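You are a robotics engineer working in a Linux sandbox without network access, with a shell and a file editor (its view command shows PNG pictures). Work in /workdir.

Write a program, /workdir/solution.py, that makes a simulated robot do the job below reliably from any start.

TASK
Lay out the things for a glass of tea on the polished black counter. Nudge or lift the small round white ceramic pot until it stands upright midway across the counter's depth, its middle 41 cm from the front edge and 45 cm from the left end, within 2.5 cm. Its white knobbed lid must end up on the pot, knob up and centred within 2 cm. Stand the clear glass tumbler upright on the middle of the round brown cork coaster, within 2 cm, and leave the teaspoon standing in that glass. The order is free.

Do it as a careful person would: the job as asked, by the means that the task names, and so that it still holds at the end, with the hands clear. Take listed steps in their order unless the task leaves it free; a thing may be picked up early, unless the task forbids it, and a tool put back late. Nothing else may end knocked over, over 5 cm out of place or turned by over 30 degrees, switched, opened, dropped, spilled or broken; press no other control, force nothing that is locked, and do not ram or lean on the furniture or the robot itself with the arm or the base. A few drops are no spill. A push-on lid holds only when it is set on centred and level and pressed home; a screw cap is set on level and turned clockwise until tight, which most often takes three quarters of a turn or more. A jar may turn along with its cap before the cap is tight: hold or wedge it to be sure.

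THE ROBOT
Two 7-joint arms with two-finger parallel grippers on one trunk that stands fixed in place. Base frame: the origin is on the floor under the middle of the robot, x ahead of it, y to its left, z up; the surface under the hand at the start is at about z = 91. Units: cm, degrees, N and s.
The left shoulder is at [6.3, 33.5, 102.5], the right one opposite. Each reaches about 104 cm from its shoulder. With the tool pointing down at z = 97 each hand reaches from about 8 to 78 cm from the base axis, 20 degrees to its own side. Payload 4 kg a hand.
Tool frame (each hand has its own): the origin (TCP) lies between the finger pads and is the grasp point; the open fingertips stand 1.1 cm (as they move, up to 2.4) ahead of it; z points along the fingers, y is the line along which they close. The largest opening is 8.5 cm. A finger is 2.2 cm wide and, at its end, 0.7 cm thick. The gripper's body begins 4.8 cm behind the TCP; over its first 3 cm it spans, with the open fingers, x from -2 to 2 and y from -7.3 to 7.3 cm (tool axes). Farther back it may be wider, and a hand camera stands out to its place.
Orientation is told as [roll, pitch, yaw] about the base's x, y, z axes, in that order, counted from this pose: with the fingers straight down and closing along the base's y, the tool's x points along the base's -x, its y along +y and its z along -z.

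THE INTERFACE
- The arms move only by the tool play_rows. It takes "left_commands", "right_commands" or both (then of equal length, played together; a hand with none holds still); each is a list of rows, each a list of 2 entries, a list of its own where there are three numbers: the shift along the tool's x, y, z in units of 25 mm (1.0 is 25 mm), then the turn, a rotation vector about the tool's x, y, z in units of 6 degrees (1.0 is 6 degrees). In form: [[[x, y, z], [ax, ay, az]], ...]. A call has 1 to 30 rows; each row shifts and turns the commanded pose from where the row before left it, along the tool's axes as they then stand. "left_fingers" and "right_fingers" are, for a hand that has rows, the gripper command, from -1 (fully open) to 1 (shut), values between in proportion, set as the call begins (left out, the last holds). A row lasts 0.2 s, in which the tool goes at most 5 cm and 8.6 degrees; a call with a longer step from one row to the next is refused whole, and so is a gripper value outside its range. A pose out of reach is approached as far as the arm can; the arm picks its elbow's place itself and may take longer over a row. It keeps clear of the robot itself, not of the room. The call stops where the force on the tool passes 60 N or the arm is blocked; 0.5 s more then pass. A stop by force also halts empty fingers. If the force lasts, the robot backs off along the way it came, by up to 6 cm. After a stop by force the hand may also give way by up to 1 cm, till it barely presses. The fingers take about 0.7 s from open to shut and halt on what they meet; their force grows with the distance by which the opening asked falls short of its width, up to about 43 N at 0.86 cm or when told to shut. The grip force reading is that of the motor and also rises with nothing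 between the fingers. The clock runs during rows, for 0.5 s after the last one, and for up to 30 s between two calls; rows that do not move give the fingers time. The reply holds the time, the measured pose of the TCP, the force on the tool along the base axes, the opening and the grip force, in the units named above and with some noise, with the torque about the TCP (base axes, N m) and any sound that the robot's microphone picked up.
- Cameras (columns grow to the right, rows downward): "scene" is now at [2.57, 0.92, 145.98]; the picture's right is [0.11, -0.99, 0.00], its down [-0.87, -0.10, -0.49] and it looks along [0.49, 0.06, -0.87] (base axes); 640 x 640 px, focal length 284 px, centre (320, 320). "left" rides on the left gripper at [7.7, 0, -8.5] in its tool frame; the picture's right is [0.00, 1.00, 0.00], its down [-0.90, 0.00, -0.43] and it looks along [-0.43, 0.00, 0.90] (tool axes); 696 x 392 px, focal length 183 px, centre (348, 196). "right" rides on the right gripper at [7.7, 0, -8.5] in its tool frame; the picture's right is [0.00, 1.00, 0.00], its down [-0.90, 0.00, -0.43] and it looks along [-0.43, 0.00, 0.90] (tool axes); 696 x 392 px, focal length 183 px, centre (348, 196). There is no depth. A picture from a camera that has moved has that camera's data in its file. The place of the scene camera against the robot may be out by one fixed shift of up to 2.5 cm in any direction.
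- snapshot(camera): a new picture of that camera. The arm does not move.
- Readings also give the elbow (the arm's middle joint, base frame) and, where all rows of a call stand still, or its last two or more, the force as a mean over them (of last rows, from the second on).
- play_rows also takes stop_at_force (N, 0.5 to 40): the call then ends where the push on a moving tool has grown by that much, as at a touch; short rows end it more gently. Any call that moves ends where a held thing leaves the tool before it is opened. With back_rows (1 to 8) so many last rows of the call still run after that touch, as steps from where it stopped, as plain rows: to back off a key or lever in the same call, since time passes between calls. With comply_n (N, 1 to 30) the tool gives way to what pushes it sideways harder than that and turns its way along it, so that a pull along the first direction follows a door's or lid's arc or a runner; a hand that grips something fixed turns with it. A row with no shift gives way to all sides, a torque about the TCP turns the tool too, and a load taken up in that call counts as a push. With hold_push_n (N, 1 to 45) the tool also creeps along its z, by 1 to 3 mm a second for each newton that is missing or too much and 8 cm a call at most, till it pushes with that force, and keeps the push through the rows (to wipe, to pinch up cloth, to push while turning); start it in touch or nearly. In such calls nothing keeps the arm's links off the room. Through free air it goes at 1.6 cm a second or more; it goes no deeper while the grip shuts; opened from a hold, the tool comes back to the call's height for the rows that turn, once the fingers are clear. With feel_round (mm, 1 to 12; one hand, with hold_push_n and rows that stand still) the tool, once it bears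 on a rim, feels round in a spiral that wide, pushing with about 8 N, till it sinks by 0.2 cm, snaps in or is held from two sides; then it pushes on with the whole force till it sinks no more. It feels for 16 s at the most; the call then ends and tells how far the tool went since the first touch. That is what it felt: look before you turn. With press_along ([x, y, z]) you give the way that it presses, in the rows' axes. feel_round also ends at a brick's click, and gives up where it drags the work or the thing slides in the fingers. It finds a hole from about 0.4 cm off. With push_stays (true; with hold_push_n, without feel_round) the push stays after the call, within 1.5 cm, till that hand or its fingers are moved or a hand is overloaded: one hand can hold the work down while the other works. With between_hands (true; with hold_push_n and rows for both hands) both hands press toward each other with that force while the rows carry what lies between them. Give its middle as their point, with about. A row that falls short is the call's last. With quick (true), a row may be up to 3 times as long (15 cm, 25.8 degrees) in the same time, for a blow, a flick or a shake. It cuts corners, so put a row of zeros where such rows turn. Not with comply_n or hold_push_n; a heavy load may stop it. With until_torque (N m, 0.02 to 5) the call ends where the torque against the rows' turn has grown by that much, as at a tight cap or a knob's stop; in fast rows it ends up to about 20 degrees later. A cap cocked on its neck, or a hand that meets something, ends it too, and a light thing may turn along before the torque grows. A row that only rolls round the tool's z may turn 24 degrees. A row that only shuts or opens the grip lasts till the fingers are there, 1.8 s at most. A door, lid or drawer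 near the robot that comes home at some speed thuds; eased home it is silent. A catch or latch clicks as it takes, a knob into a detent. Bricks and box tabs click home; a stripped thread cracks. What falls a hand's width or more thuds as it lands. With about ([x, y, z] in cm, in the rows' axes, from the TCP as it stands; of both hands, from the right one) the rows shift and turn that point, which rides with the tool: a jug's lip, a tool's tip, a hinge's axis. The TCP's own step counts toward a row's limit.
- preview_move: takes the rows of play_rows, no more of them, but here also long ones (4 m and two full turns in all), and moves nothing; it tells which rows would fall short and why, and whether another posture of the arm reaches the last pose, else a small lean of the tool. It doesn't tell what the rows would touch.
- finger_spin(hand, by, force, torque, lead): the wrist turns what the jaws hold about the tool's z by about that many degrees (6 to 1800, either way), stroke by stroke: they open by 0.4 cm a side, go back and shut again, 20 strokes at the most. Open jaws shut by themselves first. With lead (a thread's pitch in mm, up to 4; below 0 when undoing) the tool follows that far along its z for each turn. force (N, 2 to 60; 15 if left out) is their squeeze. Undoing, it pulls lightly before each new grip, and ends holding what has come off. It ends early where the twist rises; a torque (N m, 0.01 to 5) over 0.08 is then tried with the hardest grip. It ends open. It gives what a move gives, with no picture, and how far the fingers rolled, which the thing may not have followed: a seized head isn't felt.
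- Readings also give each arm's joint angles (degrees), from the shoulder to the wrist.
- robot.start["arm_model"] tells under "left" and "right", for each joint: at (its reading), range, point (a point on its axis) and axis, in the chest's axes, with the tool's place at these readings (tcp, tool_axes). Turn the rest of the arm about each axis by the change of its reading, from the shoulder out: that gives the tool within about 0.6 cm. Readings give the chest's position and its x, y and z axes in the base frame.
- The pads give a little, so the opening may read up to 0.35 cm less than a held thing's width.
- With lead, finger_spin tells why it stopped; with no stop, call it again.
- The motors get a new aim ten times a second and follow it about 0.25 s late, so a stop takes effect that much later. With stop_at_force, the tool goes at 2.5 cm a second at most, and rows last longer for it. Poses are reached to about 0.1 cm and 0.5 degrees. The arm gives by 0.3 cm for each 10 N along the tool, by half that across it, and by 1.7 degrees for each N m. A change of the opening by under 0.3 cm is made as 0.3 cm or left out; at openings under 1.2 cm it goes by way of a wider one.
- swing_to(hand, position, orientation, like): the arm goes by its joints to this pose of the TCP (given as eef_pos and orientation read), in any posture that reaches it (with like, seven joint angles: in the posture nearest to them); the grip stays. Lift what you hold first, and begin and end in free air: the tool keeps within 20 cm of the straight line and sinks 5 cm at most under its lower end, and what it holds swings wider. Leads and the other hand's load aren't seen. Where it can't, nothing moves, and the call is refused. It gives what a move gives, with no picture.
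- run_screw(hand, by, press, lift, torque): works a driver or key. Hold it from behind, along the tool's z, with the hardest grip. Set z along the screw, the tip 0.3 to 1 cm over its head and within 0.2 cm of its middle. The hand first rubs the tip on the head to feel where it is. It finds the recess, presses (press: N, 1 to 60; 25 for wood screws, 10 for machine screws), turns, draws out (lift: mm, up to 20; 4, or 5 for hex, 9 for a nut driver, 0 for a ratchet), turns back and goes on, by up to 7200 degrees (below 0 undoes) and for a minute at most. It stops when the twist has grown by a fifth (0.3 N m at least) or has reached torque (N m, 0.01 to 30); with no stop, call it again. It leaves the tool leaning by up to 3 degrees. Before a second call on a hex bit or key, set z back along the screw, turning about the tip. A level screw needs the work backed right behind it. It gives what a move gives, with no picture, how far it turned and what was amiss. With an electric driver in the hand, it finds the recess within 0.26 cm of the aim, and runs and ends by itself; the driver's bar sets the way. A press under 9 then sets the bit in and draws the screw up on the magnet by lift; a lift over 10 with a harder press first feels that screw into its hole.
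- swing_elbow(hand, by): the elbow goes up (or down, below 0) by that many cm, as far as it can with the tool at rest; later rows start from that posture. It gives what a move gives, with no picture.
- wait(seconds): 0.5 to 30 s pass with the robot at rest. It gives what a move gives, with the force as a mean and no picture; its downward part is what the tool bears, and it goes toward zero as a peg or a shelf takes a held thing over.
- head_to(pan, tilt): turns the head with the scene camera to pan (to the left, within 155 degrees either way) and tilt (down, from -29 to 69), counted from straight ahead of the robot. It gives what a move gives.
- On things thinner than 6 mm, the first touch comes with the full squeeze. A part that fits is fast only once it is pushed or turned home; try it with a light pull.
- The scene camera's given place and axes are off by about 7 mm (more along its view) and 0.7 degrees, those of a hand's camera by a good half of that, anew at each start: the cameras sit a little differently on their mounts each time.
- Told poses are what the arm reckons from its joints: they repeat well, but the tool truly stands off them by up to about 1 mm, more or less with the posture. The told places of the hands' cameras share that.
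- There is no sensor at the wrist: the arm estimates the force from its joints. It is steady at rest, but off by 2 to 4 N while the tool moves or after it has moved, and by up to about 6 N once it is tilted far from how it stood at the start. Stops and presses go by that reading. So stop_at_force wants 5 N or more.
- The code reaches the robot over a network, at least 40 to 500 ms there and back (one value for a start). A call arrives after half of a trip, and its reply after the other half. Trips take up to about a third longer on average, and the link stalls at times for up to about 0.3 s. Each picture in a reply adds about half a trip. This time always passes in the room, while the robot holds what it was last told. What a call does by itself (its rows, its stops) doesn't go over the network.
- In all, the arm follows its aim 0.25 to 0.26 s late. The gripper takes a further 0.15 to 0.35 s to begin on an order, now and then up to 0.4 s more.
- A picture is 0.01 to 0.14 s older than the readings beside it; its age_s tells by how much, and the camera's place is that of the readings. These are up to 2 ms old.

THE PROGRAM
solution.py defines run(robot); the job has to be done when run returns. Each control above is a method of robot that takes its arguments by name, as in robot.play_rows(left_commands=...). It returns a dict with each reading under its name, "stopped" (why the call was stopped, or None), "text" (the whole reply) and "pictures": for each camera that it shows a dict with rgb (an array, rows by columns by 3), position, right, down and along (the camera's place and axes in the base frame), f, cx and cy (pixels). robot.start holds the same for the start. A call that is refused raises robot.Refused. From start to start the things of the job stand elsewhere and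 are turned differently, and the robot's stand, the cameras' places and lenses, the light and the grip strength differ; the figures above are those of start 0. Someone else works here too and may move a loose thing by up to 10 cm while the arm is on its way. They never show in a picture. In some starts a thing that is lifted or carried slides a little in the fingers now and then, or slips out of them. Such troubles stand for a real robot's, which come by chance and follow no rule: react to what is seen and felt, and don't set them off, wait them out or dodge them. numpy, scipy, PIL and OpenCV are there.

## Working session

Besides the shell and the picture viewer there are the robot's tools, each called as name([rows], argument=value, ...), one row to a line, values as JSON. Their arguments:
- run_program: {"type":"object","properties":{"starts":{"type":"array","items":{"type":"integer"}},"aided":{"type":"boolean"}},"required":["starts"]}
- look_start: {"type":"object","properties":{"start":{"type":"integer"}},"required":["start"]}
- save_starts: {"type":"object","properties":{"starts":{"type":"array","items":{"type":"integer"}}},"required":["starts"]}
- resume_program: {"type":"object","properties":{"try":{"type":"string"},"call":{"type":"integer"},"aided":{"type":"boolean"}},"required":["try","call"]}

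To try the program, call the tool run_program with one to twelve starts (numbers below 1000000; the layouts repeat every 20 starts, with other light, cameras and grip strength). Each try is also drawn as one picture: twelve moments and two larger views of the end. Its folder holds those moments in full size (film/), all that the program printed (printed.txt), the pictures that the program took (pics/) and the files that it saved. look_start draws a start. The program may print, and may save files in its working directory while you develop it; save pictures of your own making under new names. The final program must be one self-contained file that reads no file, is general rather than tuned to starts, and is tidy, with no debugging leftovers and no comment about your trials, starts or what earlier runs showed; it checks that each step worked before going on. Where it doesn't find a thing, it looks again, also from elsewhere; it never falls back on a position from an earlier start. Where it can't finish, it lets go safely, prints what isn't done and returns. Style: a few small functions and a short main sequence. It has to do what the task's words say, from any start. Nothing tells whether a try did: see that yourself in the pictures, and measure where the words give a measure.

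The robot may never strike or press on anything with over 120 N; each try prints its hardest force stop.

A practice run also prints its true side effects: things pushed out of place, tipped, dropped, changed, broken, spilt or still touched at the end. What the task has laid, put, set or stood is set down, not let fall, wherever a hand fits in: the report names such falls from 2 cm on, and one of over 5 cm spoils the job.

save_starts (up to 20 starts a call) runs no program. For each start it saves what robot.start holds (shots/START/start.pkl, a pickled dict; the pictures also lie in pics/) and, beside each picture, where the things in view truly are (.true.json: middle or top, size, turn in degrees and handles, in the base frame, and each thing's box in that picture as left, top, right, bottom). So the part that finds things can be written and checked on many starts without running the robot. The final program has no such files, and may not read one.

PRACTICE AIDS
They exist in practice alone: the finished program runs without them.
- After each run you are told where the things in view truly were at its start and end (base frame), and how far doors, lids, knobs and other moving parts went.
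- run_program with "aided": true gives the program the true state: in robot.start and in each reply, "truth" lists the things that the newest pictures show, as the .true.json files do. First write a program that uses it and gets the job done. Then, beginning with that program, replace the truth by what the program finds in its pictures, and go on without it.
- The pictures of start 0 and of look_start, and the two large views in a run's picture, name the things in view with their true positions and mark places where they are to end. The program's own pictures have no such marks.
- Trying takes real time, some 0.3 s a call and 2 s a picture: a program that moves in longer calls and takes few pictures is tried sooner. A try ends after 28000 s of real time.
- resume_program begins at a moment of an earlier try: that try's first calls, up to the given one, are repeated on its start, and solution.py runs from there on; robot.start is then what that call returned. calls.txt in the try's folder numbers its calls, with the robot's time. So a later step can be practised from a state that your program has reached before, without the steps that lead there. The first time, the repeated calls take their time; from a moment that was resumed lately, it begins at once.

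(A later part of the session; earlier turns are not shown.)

```bash
cd /workdir; cat mk.sh; cat dev/sol.py
```

```text
#!/bin/sh
if [ "$1" = final ]; then grep -v '# DEV$' dev/sol.py > solution.py; else cat dev/sol.py dev/wrap.py > solution.py; fi
"""Lay out the things for a glass of tea: glass on coaster, pot on its spot, lid on pot, spoon in glass.

A pose is [x, y, z, heading, lean] in cm and degrees. For a hand, heading is the direction of its
camera's side, and lean tips the fingers that way. For a thing, the point is the middle of its
underside, and heading and lean are those of its long axis (toward the spoon's bowl).
"""
import itertools
from collections import namedtuple

import cv2
import numpy as np
from scipy import ndimage
from scipy.optimize import least_squares
from scipy.spatial.transform import Rotation

TOP = 91.0                                       # height of the counter
SPOT = (41.0, 45.0)                              # the pot's place, from the front edge and the left end
AREA = np.array([(15.0, -65.0), (105.0, 70.0)])  # the part of the room that is mapped
UPPER_ARM, FOREARM, FLANGE = 42.1, 31.4, 31.0    # shoulder to elbow to wrist to TCP
UP = np.array([0, 0, 1.0, 0, 0])
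DOWNWARD = np.diag([-1.0, 1.0, -1.0])
GREY, BROWN = (0.3, 0.5, 0.2), (1, 0, -1)
WIDE = 8.52
ROUNDS = 10
RANDOM = np.random.default_rng(0)


class Trouble(Exception):
    """Something is not as expected, so the counter has to be looked over again."""


def axes(poses):
    """The axes (as columns) of one pose or of an array of poses."""
    turns = Rotation.from_euler("yz", poses[..., [4, 3]].reshape(-1, 2) + [0, 180], degrees=True)
    return (turns.as_matrix() @ DOWNWARD).reshape(poses.shape[:-1] + (3, 3))


def unwrap(angle, near):
    return (angle - near + 180) % 360 - 180 + near


def apart(a, b):
    return np.linalg.norm(a[..., :2] - b[..., :2], axis=-1)


def ahead(poses, distance):
    """The poses shifted level along their heading."""
    heading = np.radians(poses[..., 3:4])
    return poses + distance * (np.cos(heading) * np.eye(5)[0] + np.sin(heading) * np.eye(5)[1])


# ------------------------------------------------------------------ the things

def ring(radius, height, sign=1):
    """An outline has rows of (place as x + iy, direction toward the brighter side, height)."""
    spoke = np.exp(2j * np.pi * np.arange(60) / 60)
    return np.column_stack([radius * spoke, -sign * spoke, np.full(60, height)])


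def spoon_outline(tilt=0.0):
    along = np.linspace(-7, 1.8, 14)
    half_width = np.interp(along, [-7, -5.5, -3, 0, 1.8], [0.45, 0.58, 0.44, 0.25, 0.22])
    angle = np.linspace(-2.6, 2.6, 20)
    place = np.r_[along + 1j * half_width, along - 1j * half_width, 4.95 + 2.5 * np.cos(angle) + 1.6j * np.sin(angle)]
    normal = np.r_[np.full(28, 1j), 1.6 * np.cos(angle) + 2.5j * np.sin(angle)]
    side = (place.real + 1j * np.interp(place.real, [-5.5, 2, 7.4], [0.2, 1.4, 0.8])) * np.exp(-1j * np.radians(tilt))
    return np.column_stack([side.real + 1j * place.imag, normal / abs(normal), np.round(side.imag / 0.3) * 0.3])


# tone: the mix of colours that shows the outline; power: 2 for edges of either sign; least: a fit that counts
Look = namedtuple("Look", "outline tone power least")
LOOKS = {
    "coaster": Look(ring(5.05, 0.6), BROWN, 1, 0.4),
    "pot": Look(np.vstack([ring(3.9, 6.5), ring(3.45, 6.5, -1)]), GREY, 1, 0.22),
    "lid": Look(ring(3.95, 1.0), GREY, 1, 0.48),
    "glass": Look(ring(3.9, 9.2), GREY, 2, 0.2),
    "spoon": Look(spoon_outline(), GREY, 2, 0.33),
}
POT_MOUTH = Look(ring(3.45, 6.5, -1), GREY, 1, 0.12)
COVERED_POT = Look(ring(3.95, 6.8), GREY, 1, 0.48)
LEANING_SPOON = Look(spoon_outline(53) + [-2.2, 0, 0], GREY, 2, 0.2)
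CORNER = Look(np.array([(n, 1j, 0) for n in range(50)] + [(-2j * n, 1, 0) for n in range(50)]), GREY, 2, 0.25)
HEIGHTS = {"coaster": 0.6, "pot": 6.5, "lid": 3.6, "glass": 9.2, "spoon": 1.5}

# pinch: the point held, in the thing's axes; lead: how far it lies ahead of the TCP; grips: (turn, lean) of the hand
Hold = namedtuple("Hold", "pinch lead opening width grips")
UPRIGHT = [(0, lean) for lean in (0, 10, 20, 30)]
HOLDS = {
    "glass": Hold((0, 0, -9.1), -0.9, WIDE, 7.85, UPRIGHT),
    "pot": Hold((0, 0, -6.2), 0.5, WIDE, 7.8, UPRIGHT),
    "lid": Hold((0, 0, -2.9), 1.75, 4.0, 1.95, UPRIGHT),
    "spoon": Hold((-3.2, 0, -0.6), 1.8, 3.0, 0.9, list(itertools.product((0, 180), (25, 15, 0, -15)))),
}

# What each thing goes onto, and how far above that one's underside it then rests.
SUPPORTS = {"glass": ("coaster", 0.6), "pot": ("spot", 0.0), "lid": ("pot", 5.8), "spoon": ("glass", 6.65)}


# ------------------------------------------------------------------ seeing

class View:
    """A hand camera's picture; mount is the shift and turn by which the camera sits off its told pose."""

    def __init__(self, picture, mount):
        told = np.column_stack([picture[k] for k in ("right", "down", "along")])
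        self.position = picture["position"] + told @ mount[:3]
        self.axes = told @ Rotation.from_rotvec(np.radians(mount[3:])).as_matrix()
        self.rgb, self.f = picture["rgb"], picture["f"]
        self.centre = np.array([picture["cx"], picture["cy"]]) - 0.5

    def pixels(self, points):
        local = (points - self.position) @ self.axes
        return self.centre + self.f * local[..., :2] / np.maximum(local[..., 2:], 1e-3)

    def on_counter(self, pixels):
        rays = np.column_stack([(pixels - self.centre) / self.f, np.ones(len(pixels))]) @ self.axes.T
        return self.position[:2] + rays[:, :2] * (TOP - self.position[2]) / rays[:, 2:]

    def sample(self, points, tone):
        """The brightness at a grid of points, and which of them are in the picture."""
        image = np.sqrt(np.maximum(self.rgb @ np.float32(tone), 0) + 5)
        pixels = self.pixels(points).astype("f")
        seen = ((pixels > 2) & (pixels < np.array(image.shape[::-1]) - 3)).all(-1)
        return cv2.remap(image, pixels, None, cv2.INTER_CUBIC, borderMode=cv2.BORDER_REPLICATE), seen

    def grain(self, points):
        """The stone's fine pattern, evened out in contrast, and where it is free of glare."""
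        image, seen = self.sample(points, GREY)
        fine = blur(image, 0.8) - blur(image, 4)
        return fine / np.sqrt(blur(fine * fine, 3) + 5e-4), seen & (image < 12)

    def edges(self, points, step, look):
        """Edge directions as complex numbers that are short where the edge is faint."""
        image, seen = self.sample(points, look.tone)
        image = blur(image, 0.7)
        slope = cv2.Scharr(image, -1, 0, 1) + 1j * cv2.Scharr(image, -1, 1, 0)
        energy = abs(slope) ** 2
        edge = (seen * slope / np.sqrt(energy + blur(energy, 0.8 / step) + 0.3)) ** look.power
        return blur(edge.real, 0.9) + 1j * blur(edge.imag, 0.9), seen


def blur(image, sigma):
    return cv2.GaussianBlur(image, (0, 0), sigma)


def grid(box, z, step):
    x, y = np.meshgrid(*(np.arange(low, high, step) for low, high in box.T), indexing="ij")
    return np.stack([x, y, np.full_like(x, z)], -1)


def around(pose, distance):
    return pose[:2] + [[-distance], [distance]]


def summit(scores):
    """Row and column of the highest score, to a fraction of a cell."""
    row, column = np.unravel_index(scores.argmax(), scores.shape)
    peak = np.pad(scores, 1, mode="reflect")[row:row + 3, column:column + 3]
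    return np.array([row, column]) + [(a - c) / (2 * (a - 2 * b + c) - 1e-9) for a, b, c in (peak[:, 1], peak[1])]


def matches(first, second, step, reach, half=14):
    """The pixels at which two views show the same patches of stone."""
    points = grid(AREA, TOP, step)
    (a, a_usable), (b, b_usable) = first.grain(points), second.grain(points)
    pairs = []
    for row, column in itertools.product(*(range(half + reach, n - half - reach, half) for n in a.shape)):
        patch, window = (np.s_[row - n:row + n + 1, column - n:column + n + 1] for n in (half, half + reach))
        if a_usable[patch].all() and b_usable[patch].all():
            scores = cv2.matchTemplate(b[window], a[patch], cv2.TM_CCOEFF_NORMED)
            if scores.max() > 0.5:
                pairs.append((points[row, column], points[row, column] + np.r_[(summit(scores) - reach) * step, 0]))
    pairs = np.reshape(pairs, (-1, 2, 3))
    return first.pixels(pairs[:, 0]), second.pixels(pairs[:, 1])


def calibrate(pictures):
    """The camera mount that makes its pictures of the counter agree."""
    def mismatch(mount):
        gaps = [View(p, mount).on_counter(a) - View(q, mount).on_counter(b) for p, q, a, b in pairs]
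        return np.r_[np.concatenate(gaps).ravel(), 0.05 * mount]

    mount = np.zeros(6)
    for step, reach in (0.25, 12), (0.2, 4):
        pairs = [(p, q, *matches(View(p, mount), View(q, mount), step, reach))
                 for p, q in itertools.combinations(pictures, 2)]
        mount = least_squares(mismatch, mount, loss="cauchy", f_scale=0.1).x
    return mount


def search(look, views, box, z, headings=(0,), step=0.16, taken=()):
    """An outline's best pose within a box, off the places taken, and its fit (1 and more counts as seen)."""
    pad = int(abs(look.outline[:, 0]).max() / step) + 2
    layers = {}
    for height in np.unique(look.outline[:, 2]):
        points = grid(box + [[-pad * step], [pad * step]], z + height.real, step)
        edges, seen = zip(*(view.edges(points, step, look) for view in views))
        layers[height] = sum(edges) / np.sqrt(np.maximum(sum(seen), 1), dtype="f")
    free = np.full(points.shape[:2], True)
    for place in taken:
        free &= apart(points, place) > 5
    free, results = free[pad:-pad, pad:-pad], []
    for heading in headings:
        scores, turn = np.zeros(free.shape, "f"), np.exp(1j * np.radians(heading))
        for place, normal, height in look.outline:
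            cell = np.round(place * turn / step) + pad * (1 + 1j)
            patch = layers[height][int(cell.real):, int(cell.imag):][:free.shape[0], :free.shape[1]]
            scores += (patch * np.complex64(normal * turn).conjugate() ** look.power).real
        fits = scores * free / (len(look.outline) * look.least * len(views) ** 0.3)
        results.append((np.r_[box[0] + summit(fits) * step, z, heading, 0], fits.max()))
    return max(results, key=lambda result: result[1])


def relief(views, candidates):
    """The height of all large things that hide the bare counter within a mask, on a grid of 1 cm."""
    points = grid(AREA, TOP, 0.25)
    bare = np.zeros((len(views),) + points.shape[:2], "f")
    grains = [view.grain(points) for view in views]
    for (i, (a, a_usable)), (j, (b, b_usable)) in itertools.combinations(enumerate(grains), 2):
        alike = 2 * blur(a * b, 5) / (blur(a * a + b * b, 5) + 0.01)
        bare[[i, j]] = np.maximum(bare[[i, j]], alike * (blur(np.float32(a_usable & b_usable), 5) > 0.9))
    heights, solid = np.zeros(candidates.shape), candidates.copy()
    for height in range(2, 21, 3):
        for view, shown in zip(views, bare):
            scale = (view.position[2] - TOP) / (view.position[2] - TOP - height)
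            cells = np.float32(view.position + (points[::4, ::4] - view.position) * scale - points[0, 0]) / 0.25
            solid &= cv2.remap(shown, cells[..., 1], cells[..., 0], cv2.INTER_LINEAR) < 0.55
        solid = ndimage.binary_opening(solid, iterations=2)
        heights[solid] = height + 1 if height < 20 else 30
        solid = ndimage.binary_dilation(solid) & candidates
    return heights


def underside(name, pose):
    """Points round the underside of a thing."""
    places = LOOKS[name].outline[::4, 0]
    return pose[:3] + np.column_stack([places.real, places.imag, 0 * places.real]) @ axes(pose).T


class Scene:
    """What is where on the counter, as found in views from all round."""

    def __init__(self, views):
        self.corner, fit = search(CORNER, views, np.array([(15.0, 35), (50, 80)]), TOP, range(-4, 5), 0.25)
        if fit < 1:
            raise Trouble("the counter's edges were not found")
        self.poses, self.covered = {}, False
        for name in LOOKS:
            self.poses[name] = self.find(name, views)
        points = grid(AREA, TOP, 1.0)
        candidates = self.from_edges(points)[..., 0] > 2
        for name in LOOKS:
            candidates &= ndimage.distance_transform_edt(self.stamp(name) == 0) > 3
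        self.clutter = relief(views, candidates)
        self.poses["spot"] = self.corner + np.r_[axes(self.corner)[:, :2] @ SPOT, 0, 0]

    def find(self, name, views):
        """Look for a thing on what it belongs on, then all over the counter."""
        headings = range(0, 360, 4) if name == "spoon" else (0,)
        if name in ("glass", "spoon") or name == "lid" and self.covered:
            support, rise = SUPPORTS[name]
            below, look = self.poses[support], LEANING_SPOON if name == "spoon" else LOOKS[name]
            pose, fit = search(look, views, around(below, 1.8), below[2] + rise, headings)
            print("  find on", name, pose.round(2), round(float(fit), 2))  # DEV
            if fit >= 1:
                return pose
        box = self.corner[:2] + [(0, -120), (54, 0)]
        taken = [pose for other, pose in self.poses.items() if other != "coaster" or name != "glass"]
        looks = [LOOKS[name]] + [COVERED_POT] * (name == "pot")
        pose, fit = max((search(look, views, box, TOP, headings, taken=taken) for look in looks), key=lambda r: r[1])
        print("  find", name, pose.round(2), round(float(fit), 2), name == "pot" and search(POT_MOUTH, views, around(pose, 0.3), TOP)[1])  # DEV
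        if fit < 1:
            raise Trouble(f"the {name} was not found")
        if name == "pot":
            self.covered = search(POT_MOUTH, views, around(pose, 0.3), TOP)[1] < 1
        return pose

    def confirm(self, name, view):
        """Measure a thing's pose anew from close by; it has to be about where it was."""
        old = self.poses[name]
        taken = [self.poses[other] for other in LOOKS if apart(self.poses[other], old) > 7]
        turns = np.arange(-4, 5) if name == "spoon" else np.zeros(1)
        look = COVERED_POT if name == "pot" and self.is_done("lid") else LOOKS[name]
        new, fit = search(look, [view], around(old, 10), old[2], old[3] + 3 * turns, 0.12, taken)
        print("  confirm", name, new.round(2), (new - old).round(2), round(float(fit), 2))  # DEV
        if fit < 1 or apart(new, old) > 1.5:
            raise Trouble(f"the {name} is not seen where it should be")
        self.poses[name] = search(look, [view], around(new, 0.4), old[2], new[3] + turns, 0.08)[0]
        print("  fine", self.poses[name].round(2))  # DEV
        return (self.poses[name] - old) * [1, 1, 0, 0, 0]

    def is_done(self, name):
        support, rise = SUPPORTS[name]
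        pose, below = self.poses[name], self.poses[support]
        return apart(pose, below) < 1.3 and abs(pose[2] - below[2] - rise) < 0.1

    def from_edges(self, points):
        """How far points lie behind the counter's front edge and from the wall at its left end."""
< truncated lines 302-336 >
...self.shoulder[1], poses[..., 0] - self.shoulder[0]))

    def tool_axes(self):
        return Rotation.from_euler("xyz", self.read("orientation"), degrees=True).as_matrix() @ DOWNWARD

    def pose(self):
        position, (x, y, z) = self.read("eef_pos"), self.tool_axes().T
        heading, lean = np.degrees(np.arctan2([y[0], x[2]], [-y[1], -z[2]]))
        return np.r_[position, unwrap(heading, self.azimuth(position) - self.side * self.read("joint angles")[6]), lean]

    def play(self, rows, **options):
        """Play rows, as many as there are; tell why they were stopped, if so."""
        for first in range(0, len(rows), 30):
            try:
                self.readings = self.robot.play_rows(**{self.name + "_commands": rows[first:first + 30]}, **options)
            except self.robot.Refused as refusal:
                raise Trouble(refusal) from None
            if self.readings["stopped"]:
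                return self.readings["stopped"]

    def rows(self, poses, step):
        """Rows that lead through the poses in straight lines."""
        last, frame, rows = self.pose(), self.tool_axes(), []
        for pose in poses:
            count = int(max(np.linalg.norm((pose - last)[:3]) / step, np.linalg.norm((pose - last)[3:]) / 7.5)) + 1
            for point in np.linspace(last, pose, count + 1)[1:]:
                turn = np.degrees(Rotation.from_matrix(frame.T @ axes(point)).as_rotvec())
                rows.append([(frame.T @ (point - last)[:3] / 2.5).tolist(), (turn / 6).tolist()])
                last, frame = point, axes(point)
        return rows

    def go(self, *poses, step=4.0):
        stopped = self.play(self.rows(poses, step))
        if stopped or np.any(abs(self.pose() - poses[-1]) > [1.5, 1.5, 1.5, 5, 5]):
            raise Trouble(stopped or f"the {self.name} hand did not get where it was sent")

    def feel(self, pose):
        """Creep down to a pose until a touch; tell how far above it that came."""
        self.play(self.rows([pose], 0.3), stop_at_force=6)
        return self.pose()[2] - pose[2]

    def seat(self):
        """Feel round with what is held until it sinks into its seat."""
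        self.play([[[0, 0, 0], [0, 0, 0]]] * 3, hold_push_n=8, feel_round=4, press_along=(-self.tool_axes()[2]).tolist())

    def grip(self, opening):
        self.play([[[0, 0, 0], [0, 0, 0]]] * 5, **{self.name + "_fingers": 1 - 2 * opening / WIDE})

    def holds(self, name):
        return abs(self.read("opening") - HOLDS[name].width) < 0.55

    def back_off(self, distance):
        self.go(self.pose() - distance * np.r_[self.tool_axes()[:, 2], 0, 0], step=1.5)

    def picture(self):
        return self.robot.snapshot(camera=self.name)["pictures"][self.name]

    def view(self):
        return View(self.picture(), self.mount)


# ------------------------------------------------------------------ planning

def hand_balls(opening):
    """Balls (x, y, z, radius) in the tool's axes that cover the fingers, the cameras and the wrist."""
    pairs = [(0, opening / 2 + 0.4, 1, 0.9), (0, opening / 2 + 1.3, -2, 1.4), (0, 5.3, -6, 2), (7.7, 3, -9.5, 2.5)]
    return np.array(pairs + [(x, -y, z, r) for x, y, z, r in pairs]
                    + [(0, 0, -9, 4), (0, 0, -15, 4.5), (5, 0, -16, 4), (0, 0, -23, 5), (0, 0, -31, 6.5)])


def loaded_balls(name, pose, hand):
    """The hand's balls and the underside of a thing that it holds."""
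    points = (underside(name, pose) - hand[:3]) @ axes(hand)
    return np.vstack([hand_balls(HOLDS[name].width), np.c_[points, np.zeros(len(points))]])


def posture(arm, poses):
    """The wrist's distance from the shoulder, the elbow's place, and the wrist's bend and twist, with the elbow up."""
    tool = axes(poses)
    wrist = poses[..., :3] - FLANGE * tool[..., 2] - arm.shoulder
    span, turn = np.linalg.norm(wrist, axis=-1), np.arctan2(wrist[..., 1], wrist[..., 0])
    cosine = (UPPER_ARM**2 + span**2 - FOREARM**2) / (2 * UPPER_ARM * span)
    rise = np.arcsin(wrist[..., 2] / span) + np.arccos(np.minimum(cosine, 1))
    elbow = UPPER_ARM * np.stack([np.cos(rise) * np.cos(turn), np.cos(rise) * np.sin(turn), np.sin(rise)], -1)
    x, y, z = np.einsum("...i,...ij->j...", wrist - elbow, tool)
    return span, arm.shoulder + elbow, np.degrees(np.arctan2(np.hypot(x, y), z)), np.degrees(np.arctan2(y, x))


def spare(scene, room, arm, poses, balls):
    """What hand poses have to spare before each of their limits, in about cm."""
    span, elbow, bend, twist = posture(arm, poses)
    points, radii = poses[..., None, :3] + balls[:, :3] @ np.swapaxes(axes(poses), -1, -2), balls[:, 3]
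    front, wall = np.moveaxis(scene.from_edges(points), -1, 0)
    ground = np.minimum(room(points * [1, 1, 0] + [0, 0, TOP + 3]) + 0.5, (front + 3) / 2)
    return np.stack([
        73 - span, span - 27, (113 - bend) / 4, (bend - 15) / 4, (150 - abs(twist)) / 8, (72 - abs(poses[..., 4])) / 4,
        scene.from_edges(elbow)[..., 1] - 11 + 0.055 * np.minimum(twist, 0),        # twisting swings the elbow out
        (wall - radii).min(-1),
        (arm.side * points[..., 1] - radii).min(-1) + (54 if arm.side > 0 else 25),  # the other hand at rest
        (room(points) - radii).min(-1),
        np.where(radii == 0, ground, 3).min(-1)], -1)                                # bare counter under the load


def risk(margins):
    """A cost that grows as margins shrink below 3 cm; 1000 and more where one is used up."""
    return (np.maximum(3 - margins, 0) ** 2).sum(-1) + 1000 * (margins.min(-1) < 0)


def travel(scene, arm, end, balls, held=None):
    """Move along the best of many random ways: a high one with an empty hand, a low one with a load."""
    start, count = arm.pose(), 600
    via = start + RANDOM.uniform(0.2, 0.8, (count, 1)) * (end - start)
    via += RANDOM.normal(size=(count, 5)) * np.linspace(0, 1, count)[:, None] * [15, 15, 0, 30, 15]
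    low = min(start[2], end[2])
    via[:, 2] = low + RANDOM.random(count) ** (3 if held else 1) * (120 - low)
    first, last = (pose + UP * RANDOM.random((count, 1)) * np.maximum(via - pose, 0) for pose in (start, end))
    ways = np.stack(np.broadcast_arrays(start, first, via, last, end), 1)
    poses = np.linspace(ways[:, :-1], ways[:, 1:], 16, axis=2)
    margins = spare(scene, scene.room(held), arm, poses, balls)
    margins -= np.minimum(np.minimum(margins[0, 0, 0], margins[0, -1, -1]) - 0.5, 0)
    lengths = np.linalg.norm(np.diff(ways, axis=1) * [1, 1, 1, 0.15, 0.15], axis=-1)
    effort = 1 + 0.15 * abs(poses[..., 2] - (low if held else 114)) + risk(margins)
    best = (effort.mean(-1) * lengths).sum(-1).argmin()
    print("  way", ways[best, 1:].round().tolist(), margins[best].min((0, 1)).round(1))  # DEV
    if margins[best].min() < 0:
        raise Trouble(f"the {arm.name} hand has no free way")
    arm.go(*ways[best, 1:], step=2.0 if held else 4.0)


def turned(pose, headings=range(0, 360, 15)):
    return np.array([np.r_[pose[:3], heading, pose[4]] for heading in headings])


def hand_poses(arm, name, poses, grip):
    """The poses of a hand that holds a thing at these poses."""
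    turn, lean = grip
    hands = (poses + [0, 0, 0, turn, lean]) * [1, 1, 1, 1, -1 if turn else 1]
    hands[..., :3] += axes(poses) @ HOLDS[name].pinch - HOLDS[name].lead * axes(hands)[..., 2]
    hands[..., 3] = unwrap(hands[..., 3], arm.azimuth(hands))
    return hands


def approach(name, hands, support):
    """The poses from which a hand sees the support past its load, and from which it lowers that load."""
    above = hands + UP * (10.5 if support == "glass" else 3.0)
    back = {"pot": 8, "glass": np.where(hands[..., 4:] > 0, 12, -5)}.get(support, 0)
    return ahead(above, -back), above


Plan = namedtuple("Plan", "cost arm grip source target")


def plan(scene, arms, name, targets, support=None):
    """The easiest way for one hand to take a thing to one of the target poses, or None."""
    room, empty, plans = scene.room(name), hand_balls(HOLDS[name].opening), []
    sources = scene.poses[name][None] if name == "spoon" else turned(scene.poses[name])
    for arm, grip in itertools.product(arms, HOLDS[name].grips):
        takes, leaves = (hand_poses(arm, name, poses, grip) for poses in (sources, targets))
        loaded = loaded_balls(name, sources[0], takes[0])
        costs = [risk(spare(scene, room, arm, hands + UP, empty)) + 0.01 * abs(hands[:, 3] - arm.azimuth(hands))
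                 + 0.02 * abs(hands[:, 4]) + 0.5 * RANDOM.random(len(hands)) for hands in (takes, leaves)]
        costs[1] += sum(risk(spare(scene, room, arm, hands, loaded)) for hands in approach(name, leaves, support))
        plans.append(Plan(costs[0].min() + costs[1].min(), arm, grip, sources[costs[0].argmin()], targets[costs[1].argmin()]))
    best = min(plans, key=lambda option: option.cost)
    print("  plan", name, support, round(best.cost, 1), best.arm.name, best.grip, best.source.round(1), best.target.round(1))  # DEV
    return best if best.cost < 1000 else None


# ------------------------------------------------------------------ doing

def park(scene, arm):
    if np.abs(arm.pose() - arm.rest).max() > 4:
        travel(scene, arm, arm.rest, hand_balls(arm.read("opening")))


def survey(arms, scene):
    """Look over the counter with both hand cameras, from somewhat different places each time."""
    stops = np.array([(42, 32, 118, -90, 0), (47, 10, 117, -115, 0), (56, 20, 116, -15, 30), (39, 31, 118, 0, 0)])
    stops = stops + RANDOM.uniform(-1, 1, stops.shape) * [2, 2, 0, 12, 0]
    pictures = {arm: [] for arm in arms}
    for part, arm in itertools.product((stops[:1], stops[1:]), arms):
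        for stop in part * [1, arm.side, 1, arm.side, 1]:
            if scene and not pictures[arm]:
                travel(scene, arm, stop, hand_balls(arm.read("opening")))
                arm.grip(WIDE)
            else:
                arm.go(stop)
            pictures[arm].append(arm.picture())
    for arm in arms:
        arm.mount = calibrate(pictures[arm])
    return Scene([View(picture, arm.mount) for arm in arms for picture in pictures[arm]])


def pick(scene, name, move):
    """Hover over a thing, measure it once more and grip it."""
    arm, opening = move.arm, HOLDS[name].opening
    arm.grip(opening)
    travel(scene, arm, hand_poses(arm, name, move.source, move.grip) + 5 * UP, hand_balls(opening))
    shift = scene.confirm(name, arm.view())
    source = scene.poses[name] if name == "spoon" else move.source + shift
    take = hand_poses(arm, name, source, move.grip)
    arm.go(take + 3.5 * UP)
    short = arm.feel(take)
    if short < 0.75:
        arm.go(arm.pose() + 0.15 * UP if name == "spoon" else take)
        arm.grip(0)
    if short >= 0.75 or not arm.holds(name):
        let_go(arm, name)
        raise Trouble(f"the {name} was not gripped")
    return arm.pose(), loaded_balls(name, source, take)


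def let_go(arm, name):
    arm.grip(HOLDS[name].opening)
    arm.back_off(7)


def place(scene, name, move, support, balls):
    """Carry the held thing over, measure its support once more and lower it until it rests."""
    arm, target = move.arm, move.target
    arm.go(arm.pose() + 3 * UP, step=1.0)
    travel(scene, arm, approach(name, hand_poses(arm, name, target, move.grip), support)[0], balls, name)
    if support in LOOKS:
        target = target + scene.confirm(support, arm.view())
    leave = hand_poses(arm, name, target, move.grip)
    above = approach(name, leave, support)[1]
    arm.go(above, step=2.0)
    arm.go(above - UP, step=1.0)
    short = arm.feel(leave - UP) - 1
    print("  short", round(short, 2))  # DEV
    if support == "pot" and short > 0.3:
        arm.seat()
    if short > 2 or (short < -0.7 and name != "spoon") or not arm.holds(name):
        raise Trouble(f"the {name} did not come down as it should")
    scene.poses[name] = target


def give_up_load(scene, arm, name, take, balls):
    """After trouble on the way: set the thing down where it was, or else where it is, or rise clear if it is lost."""
    try:
        if arm.holds(name):
            arm.go(arm.pose() + UP * (10.5 if name == "spoon" and arm.pose()[2] < TOP + 18 else 2), step=1.0)
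            travel(scene, arm, take + 3 * UP, balls, name)
    finally:
        if arm.holds(name):
            arm.feel(arm.pose() + UP * (take[2] - 1 - arm.pose()[2]))
        else:
            arm.back_off(4)
        let_go(arm, name)


def carry(scene, arms, name, move, support=None):
    """Take a thing to its target and see that it is there."""
    for arm in arms:
        if arm is not move.arm:
            park(scene, arm)
    take, balls = pick(scene, name, move)
    try:
        place(scene, name, move, support, balls)
    except Trouble:
        give_up_load(scene, move.arm, name, take, balls)
        raise
    let_go(move.arm, name)
    if support != "glass":
        scene.confirm(name, move.arm.view())


def set_aside(scene, arms, name):
    """Move a thing to a free place in the middle, where both hands reach it."""
    points = grid(np.array([(scene.corner[0] + 10, -20), (scene.corner[0] + 28, 20)]), TOP, 2.0).reshape(-1, 3)
    others = np.vstack([underside(other, scene.poses[other]) for other in LOOKS if other != name]
                       + [grid(AREA, TOP, 1.0)[scene.clutter > 0]])
    free = np.minimum(apart(points[:, None], others).min(1), 13)
    spot = np.r_[points[(free - 0.1 * abs(points[:, 1])).argmax()], 0, 0]
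    move = plan(scene, arms, name, turned(spot, range(-60, 61, 15)))
    if not move:
        raise Trouble(f"no hand can take the {name}")
    carry(scene, arms, name, move)


def bring(scene, arms, name):
    """Put a thing where it belongs: clear that place first, and hand the thing over if one arm can't do it."""
    support, rise = SUPPORTS[name]
    for other in HOLDS:
        pose = scene.poses[other]
        if other not in (name, support) and pose[2] == TOP and apart(underside(other, pose), scene.poses[support]).min() < 5.5:
            set_aside(scene, arms, other)
    targets = turned(scene.poses[support] + rise * UP)
    if name == "spoon":
        targets = ahead(targets, -1.4) + [0, 0, 1.55, 0, -75]
    move = plan(scene, arms, name, targets, support)
    if not move:
        set_aside(scene, arms, name)
        move = plan(scene, arms, name, targets, support)
    if not move:
        raise Trouble(f"no hand can bring the {name} to its place")
    carry(scene, arms, name, move, support)


def run(robot):
    arms, scene, undone = [Arm(robot, "left"), Arm(robot, "right")], None, list(HOLDS)
    for number in range(ROUNDS + 1):
        try:
            scene = survey(arms, scene)
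            undone = [name for name in HOLDS if not scene.is_done(name)]
            if not undone or number == ROUNDS:
                break
            for name in undone:
                bring(scene, arms, name)
        except Trouble as trouble:
            print("Looking again:", trouble)
    print("Not done: " + ", ".join(undone) if undone else "All is laid out.")
```

```bash
cd /workdir; cat dev/wrap.py; cat dev/sum.py; cat dev/show.sh; ls runs
```

```text
# ---- development wrapper ----
import pickle as _pk, sys as _sys, traceback as _tb
class _Spy:
    def __init__(s, r):
        s._r = r; s.start = r.start; s.Refused = r.Refused; s.log = []; s.truth = {}; s.last = dict(r.start); s._note('start', {}, r.start)
    def _note(s, what, k, rep):
        for t in rep.get('truth') or []: s.truth[t['name']] = t
        s.last.update(rep)
        fr = [f for f in _tb.extract_stack()[:-2] if f.filename == _tb.extract_stack()[-1].filename]
        tag = '>'.join(f.name for f in fr[2:])
        rd = {a: b for a, b in s.last.items() if a not in ('pictures', 'truth', 'arm_model')}
        for c, p in (rep.get('pictures') or {}).items(): s.log.append(dict(tag=tag, cam=c, pic=p, truth=dict(s.truth), rep=rd))
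        h = 'left' if 'left_commands' in k or k.get('camera') == 'left' else 'right'
        if what == 'play_rows':
            print(f"  [{rd['clock']:.0f}] {h[0]} {tag} n={len(k[h+'_commands'])} p={rd[h+'_eef_pos']} q67={rd[h+'_joint angles'][5:]} ely={rd[h+'_elbow'][1]} F={rd[h+'_ft_force']} o={rd[h+'_opening']}", (rep['stopped'] or '')[:110])
            if 'feel_round' in k: print('   ', rep['text'][:400])
        elif what == 'snapshot':
            print(f"  pic {len(s.log)-1} {h[0]} {tag}", {n[-5:]: (t['centre'], t['tilt']) for n, t in s.truth.items() if n in ('sugar bowl', 'sugar bowl lid', 'tumbler', 'teaspoon', 'coaster') and (t['centre'], t['tilt']) != s.__dict__.setdefault('seen', {}).get(n)})
            s.seen = {n: (t.get('centre'), t.get('tilt')) for n, t in s.truth.items()}
    def __getattr__(s, what):
        def call(**k):
            rep = getattr(s._r, what)(**k); s._note(what, k, rep); return rep
        return call
_run = run
def run(robot):
    out = _sys.stdout; _sys.stdout = open('out.txt', 'w'); spy = _Spy(robot)
    try: _run(spy)
    finally:
        _sys.stdout.close(); _sys.stdout = out; _pk.dump(spy.log, open('log.pkl', 'wb'))
        print(''.join(l[:150].rstrip() + '\n' for l in open('out.txt') if not l.startswith('  ')), end='')
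"""Summary of the logs of a batch."""
import sys,glob,re,pickle,numpy as np
for d in sorted(glob.glob(f'/workdir/runs/{sys.argv[1]}_start*'),key=lambda d:int(d.split('start')[1])):
    L=open(d+'/out.txt').read().splitlines(); f=lambda p:[l for l in L if l.startswith('  '+p)]
    el=max(float(re.search(r'ely=(\S+)',l)[1]) for l in L if 'ely=' in l)
    fit=lambda n,pre:[float(l.split(']')[-1].split()[0]) for l in f(pre+' '+n)]
    names=('coaster','pot','lid','glass','spoon')
    print(d.split('/')[-1],'elbow',el,'short',[float(l.split()[1]) for l in f('short')],'plans',[' '.join(l.split('[')[0].split()[3:]) for l in f('plan spoon')])
    print('    find',*[f"{n[0]}{min(fit(n,'find'))}" for n in names if fit(n,'find')],'| on',*[f"{n[0]}{fit(n,'find on')}" for n in names if fit(n,'find on')],'| mouth',[round(float(l.split()[-1]),1) for l in f('find pot')],'| conf',*[f"{n[0]}{sorted(fit(n,'confirm'))[:2]}" for n in names if fit(n,'confirm')])
#!/bin/sh
# show.sh dir : log without survey moves
grep -v 'survey>go\|>grip>' $1/out.txt | grep -v "survey>picture {}" | sed 's/bring>carry>//; s/>play//; s/>view>picture//; s/stopped in row/ST/; s/: the force on the tool changed.*//; s/  */ /g; s/run>//' | cut -c1-${2:-190}
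002_start2
003_start12
004_start0
005_start0
006_start1
006_start10
006_start12
006_start14
006_start2
006_start3
006_start4
006_start5
006_start6
006_start7
006_start8
006_start9
007_start3
007_start5
007_start6
007_start9
008_start20
008_start21
008_start32
008_start34
009_start23
009_start32
```

```bash
cd /workdir; sed -n 296,345p dev/sol.py; ./mk.sh; python3 -m py_compile solution.py && echo ok
```

```text
    def from_edges(self, points):
        """How far points lie behind the counter's front edge and from the wall at its left end."""
        return (points - self.corner[:3]) @ axes(self.corner)[:, :2]

    def stamp(self, name):
        """A height map of one thing."""
        pose, heights = self.poses[name], np.zeros(np.diff(AREA, axis=0)[0].astype(int))
        cells = np.int32(np.round(underside(name, pose)[:, :2] - AREA[0]))
        top = pose[2] - TOP + (7.5 if name == "spoon" and pose[2] > TOP else HEIGHTS[name])
        return cv2.fillConvexPoly(heights, cv2.convexHull(cells[:, ::-1].copy()), top)

    def room(self, without=None):
        """A function that tells how far points are from the counter and from all that stands on it."""
        away = (without, "lid") if without == "pot" and self.is_done("lid") else (without,)
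        heights = np.max([self.clutter] + [self.stamp(name) for name in LOOKS if name not in away], 0)
        field = ndimage.distance_transform_edt(np.arange(45) > heights[..., None] + 0.5)
        return lambda points: ndimage.map_coordinates(
            field, np.moveaxis(points - np.r_[AREA[0], TOP], -1, 0), order=1, mode="nearest")


# ------------------------------------------------------------------ the arms

class Arm:
    """One arm with its gripper and camera."""

    def __init__(self, robot, name):
        self.robot, self.name, self.readings = robot, name, robot.start
        self.side = 1 if name == "left" else -1
        self.shoulder = np.array([6.3, 33.5 * self.side, 102.5])
        self.rest = np.array([38.0, 33, 118, 0, 0] if name == "left" else [32.0, -62, 118, -30, 0])
        self.mount = None

    def read(self, what):
        return np.array(self.readings[f"{self.name}_{what}"])

    def azimuth(self, poses):
        return np.degrees(np.arctan2(poses[..., 1] - self.shoulder[1], poses[..., 0] - self.shoulder[0]))

    def tool_axes(self):
        return Rotation.from_euler("xyz", self.read("orientation"), degrees=True).as_matrix() @ DOWNWARD

    def pose(self):
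        position, (x, y, z) = self.read("eef_pos"), self.tool_axes().T
        heading, lean = np.degrees(np.arctan2([y[0], x[2]], [-y[1], -z[2]]))
        return np.r_[position, unwrap(heading, self.azimuth(position) - self.side * self.read("joint angles")[6]), lean]

    def play(self, rows, **options):
        """Play rows, as many as there are; tell why they were stopped, if so."""
        for first in range(0, len(rows), 30):
ok
```

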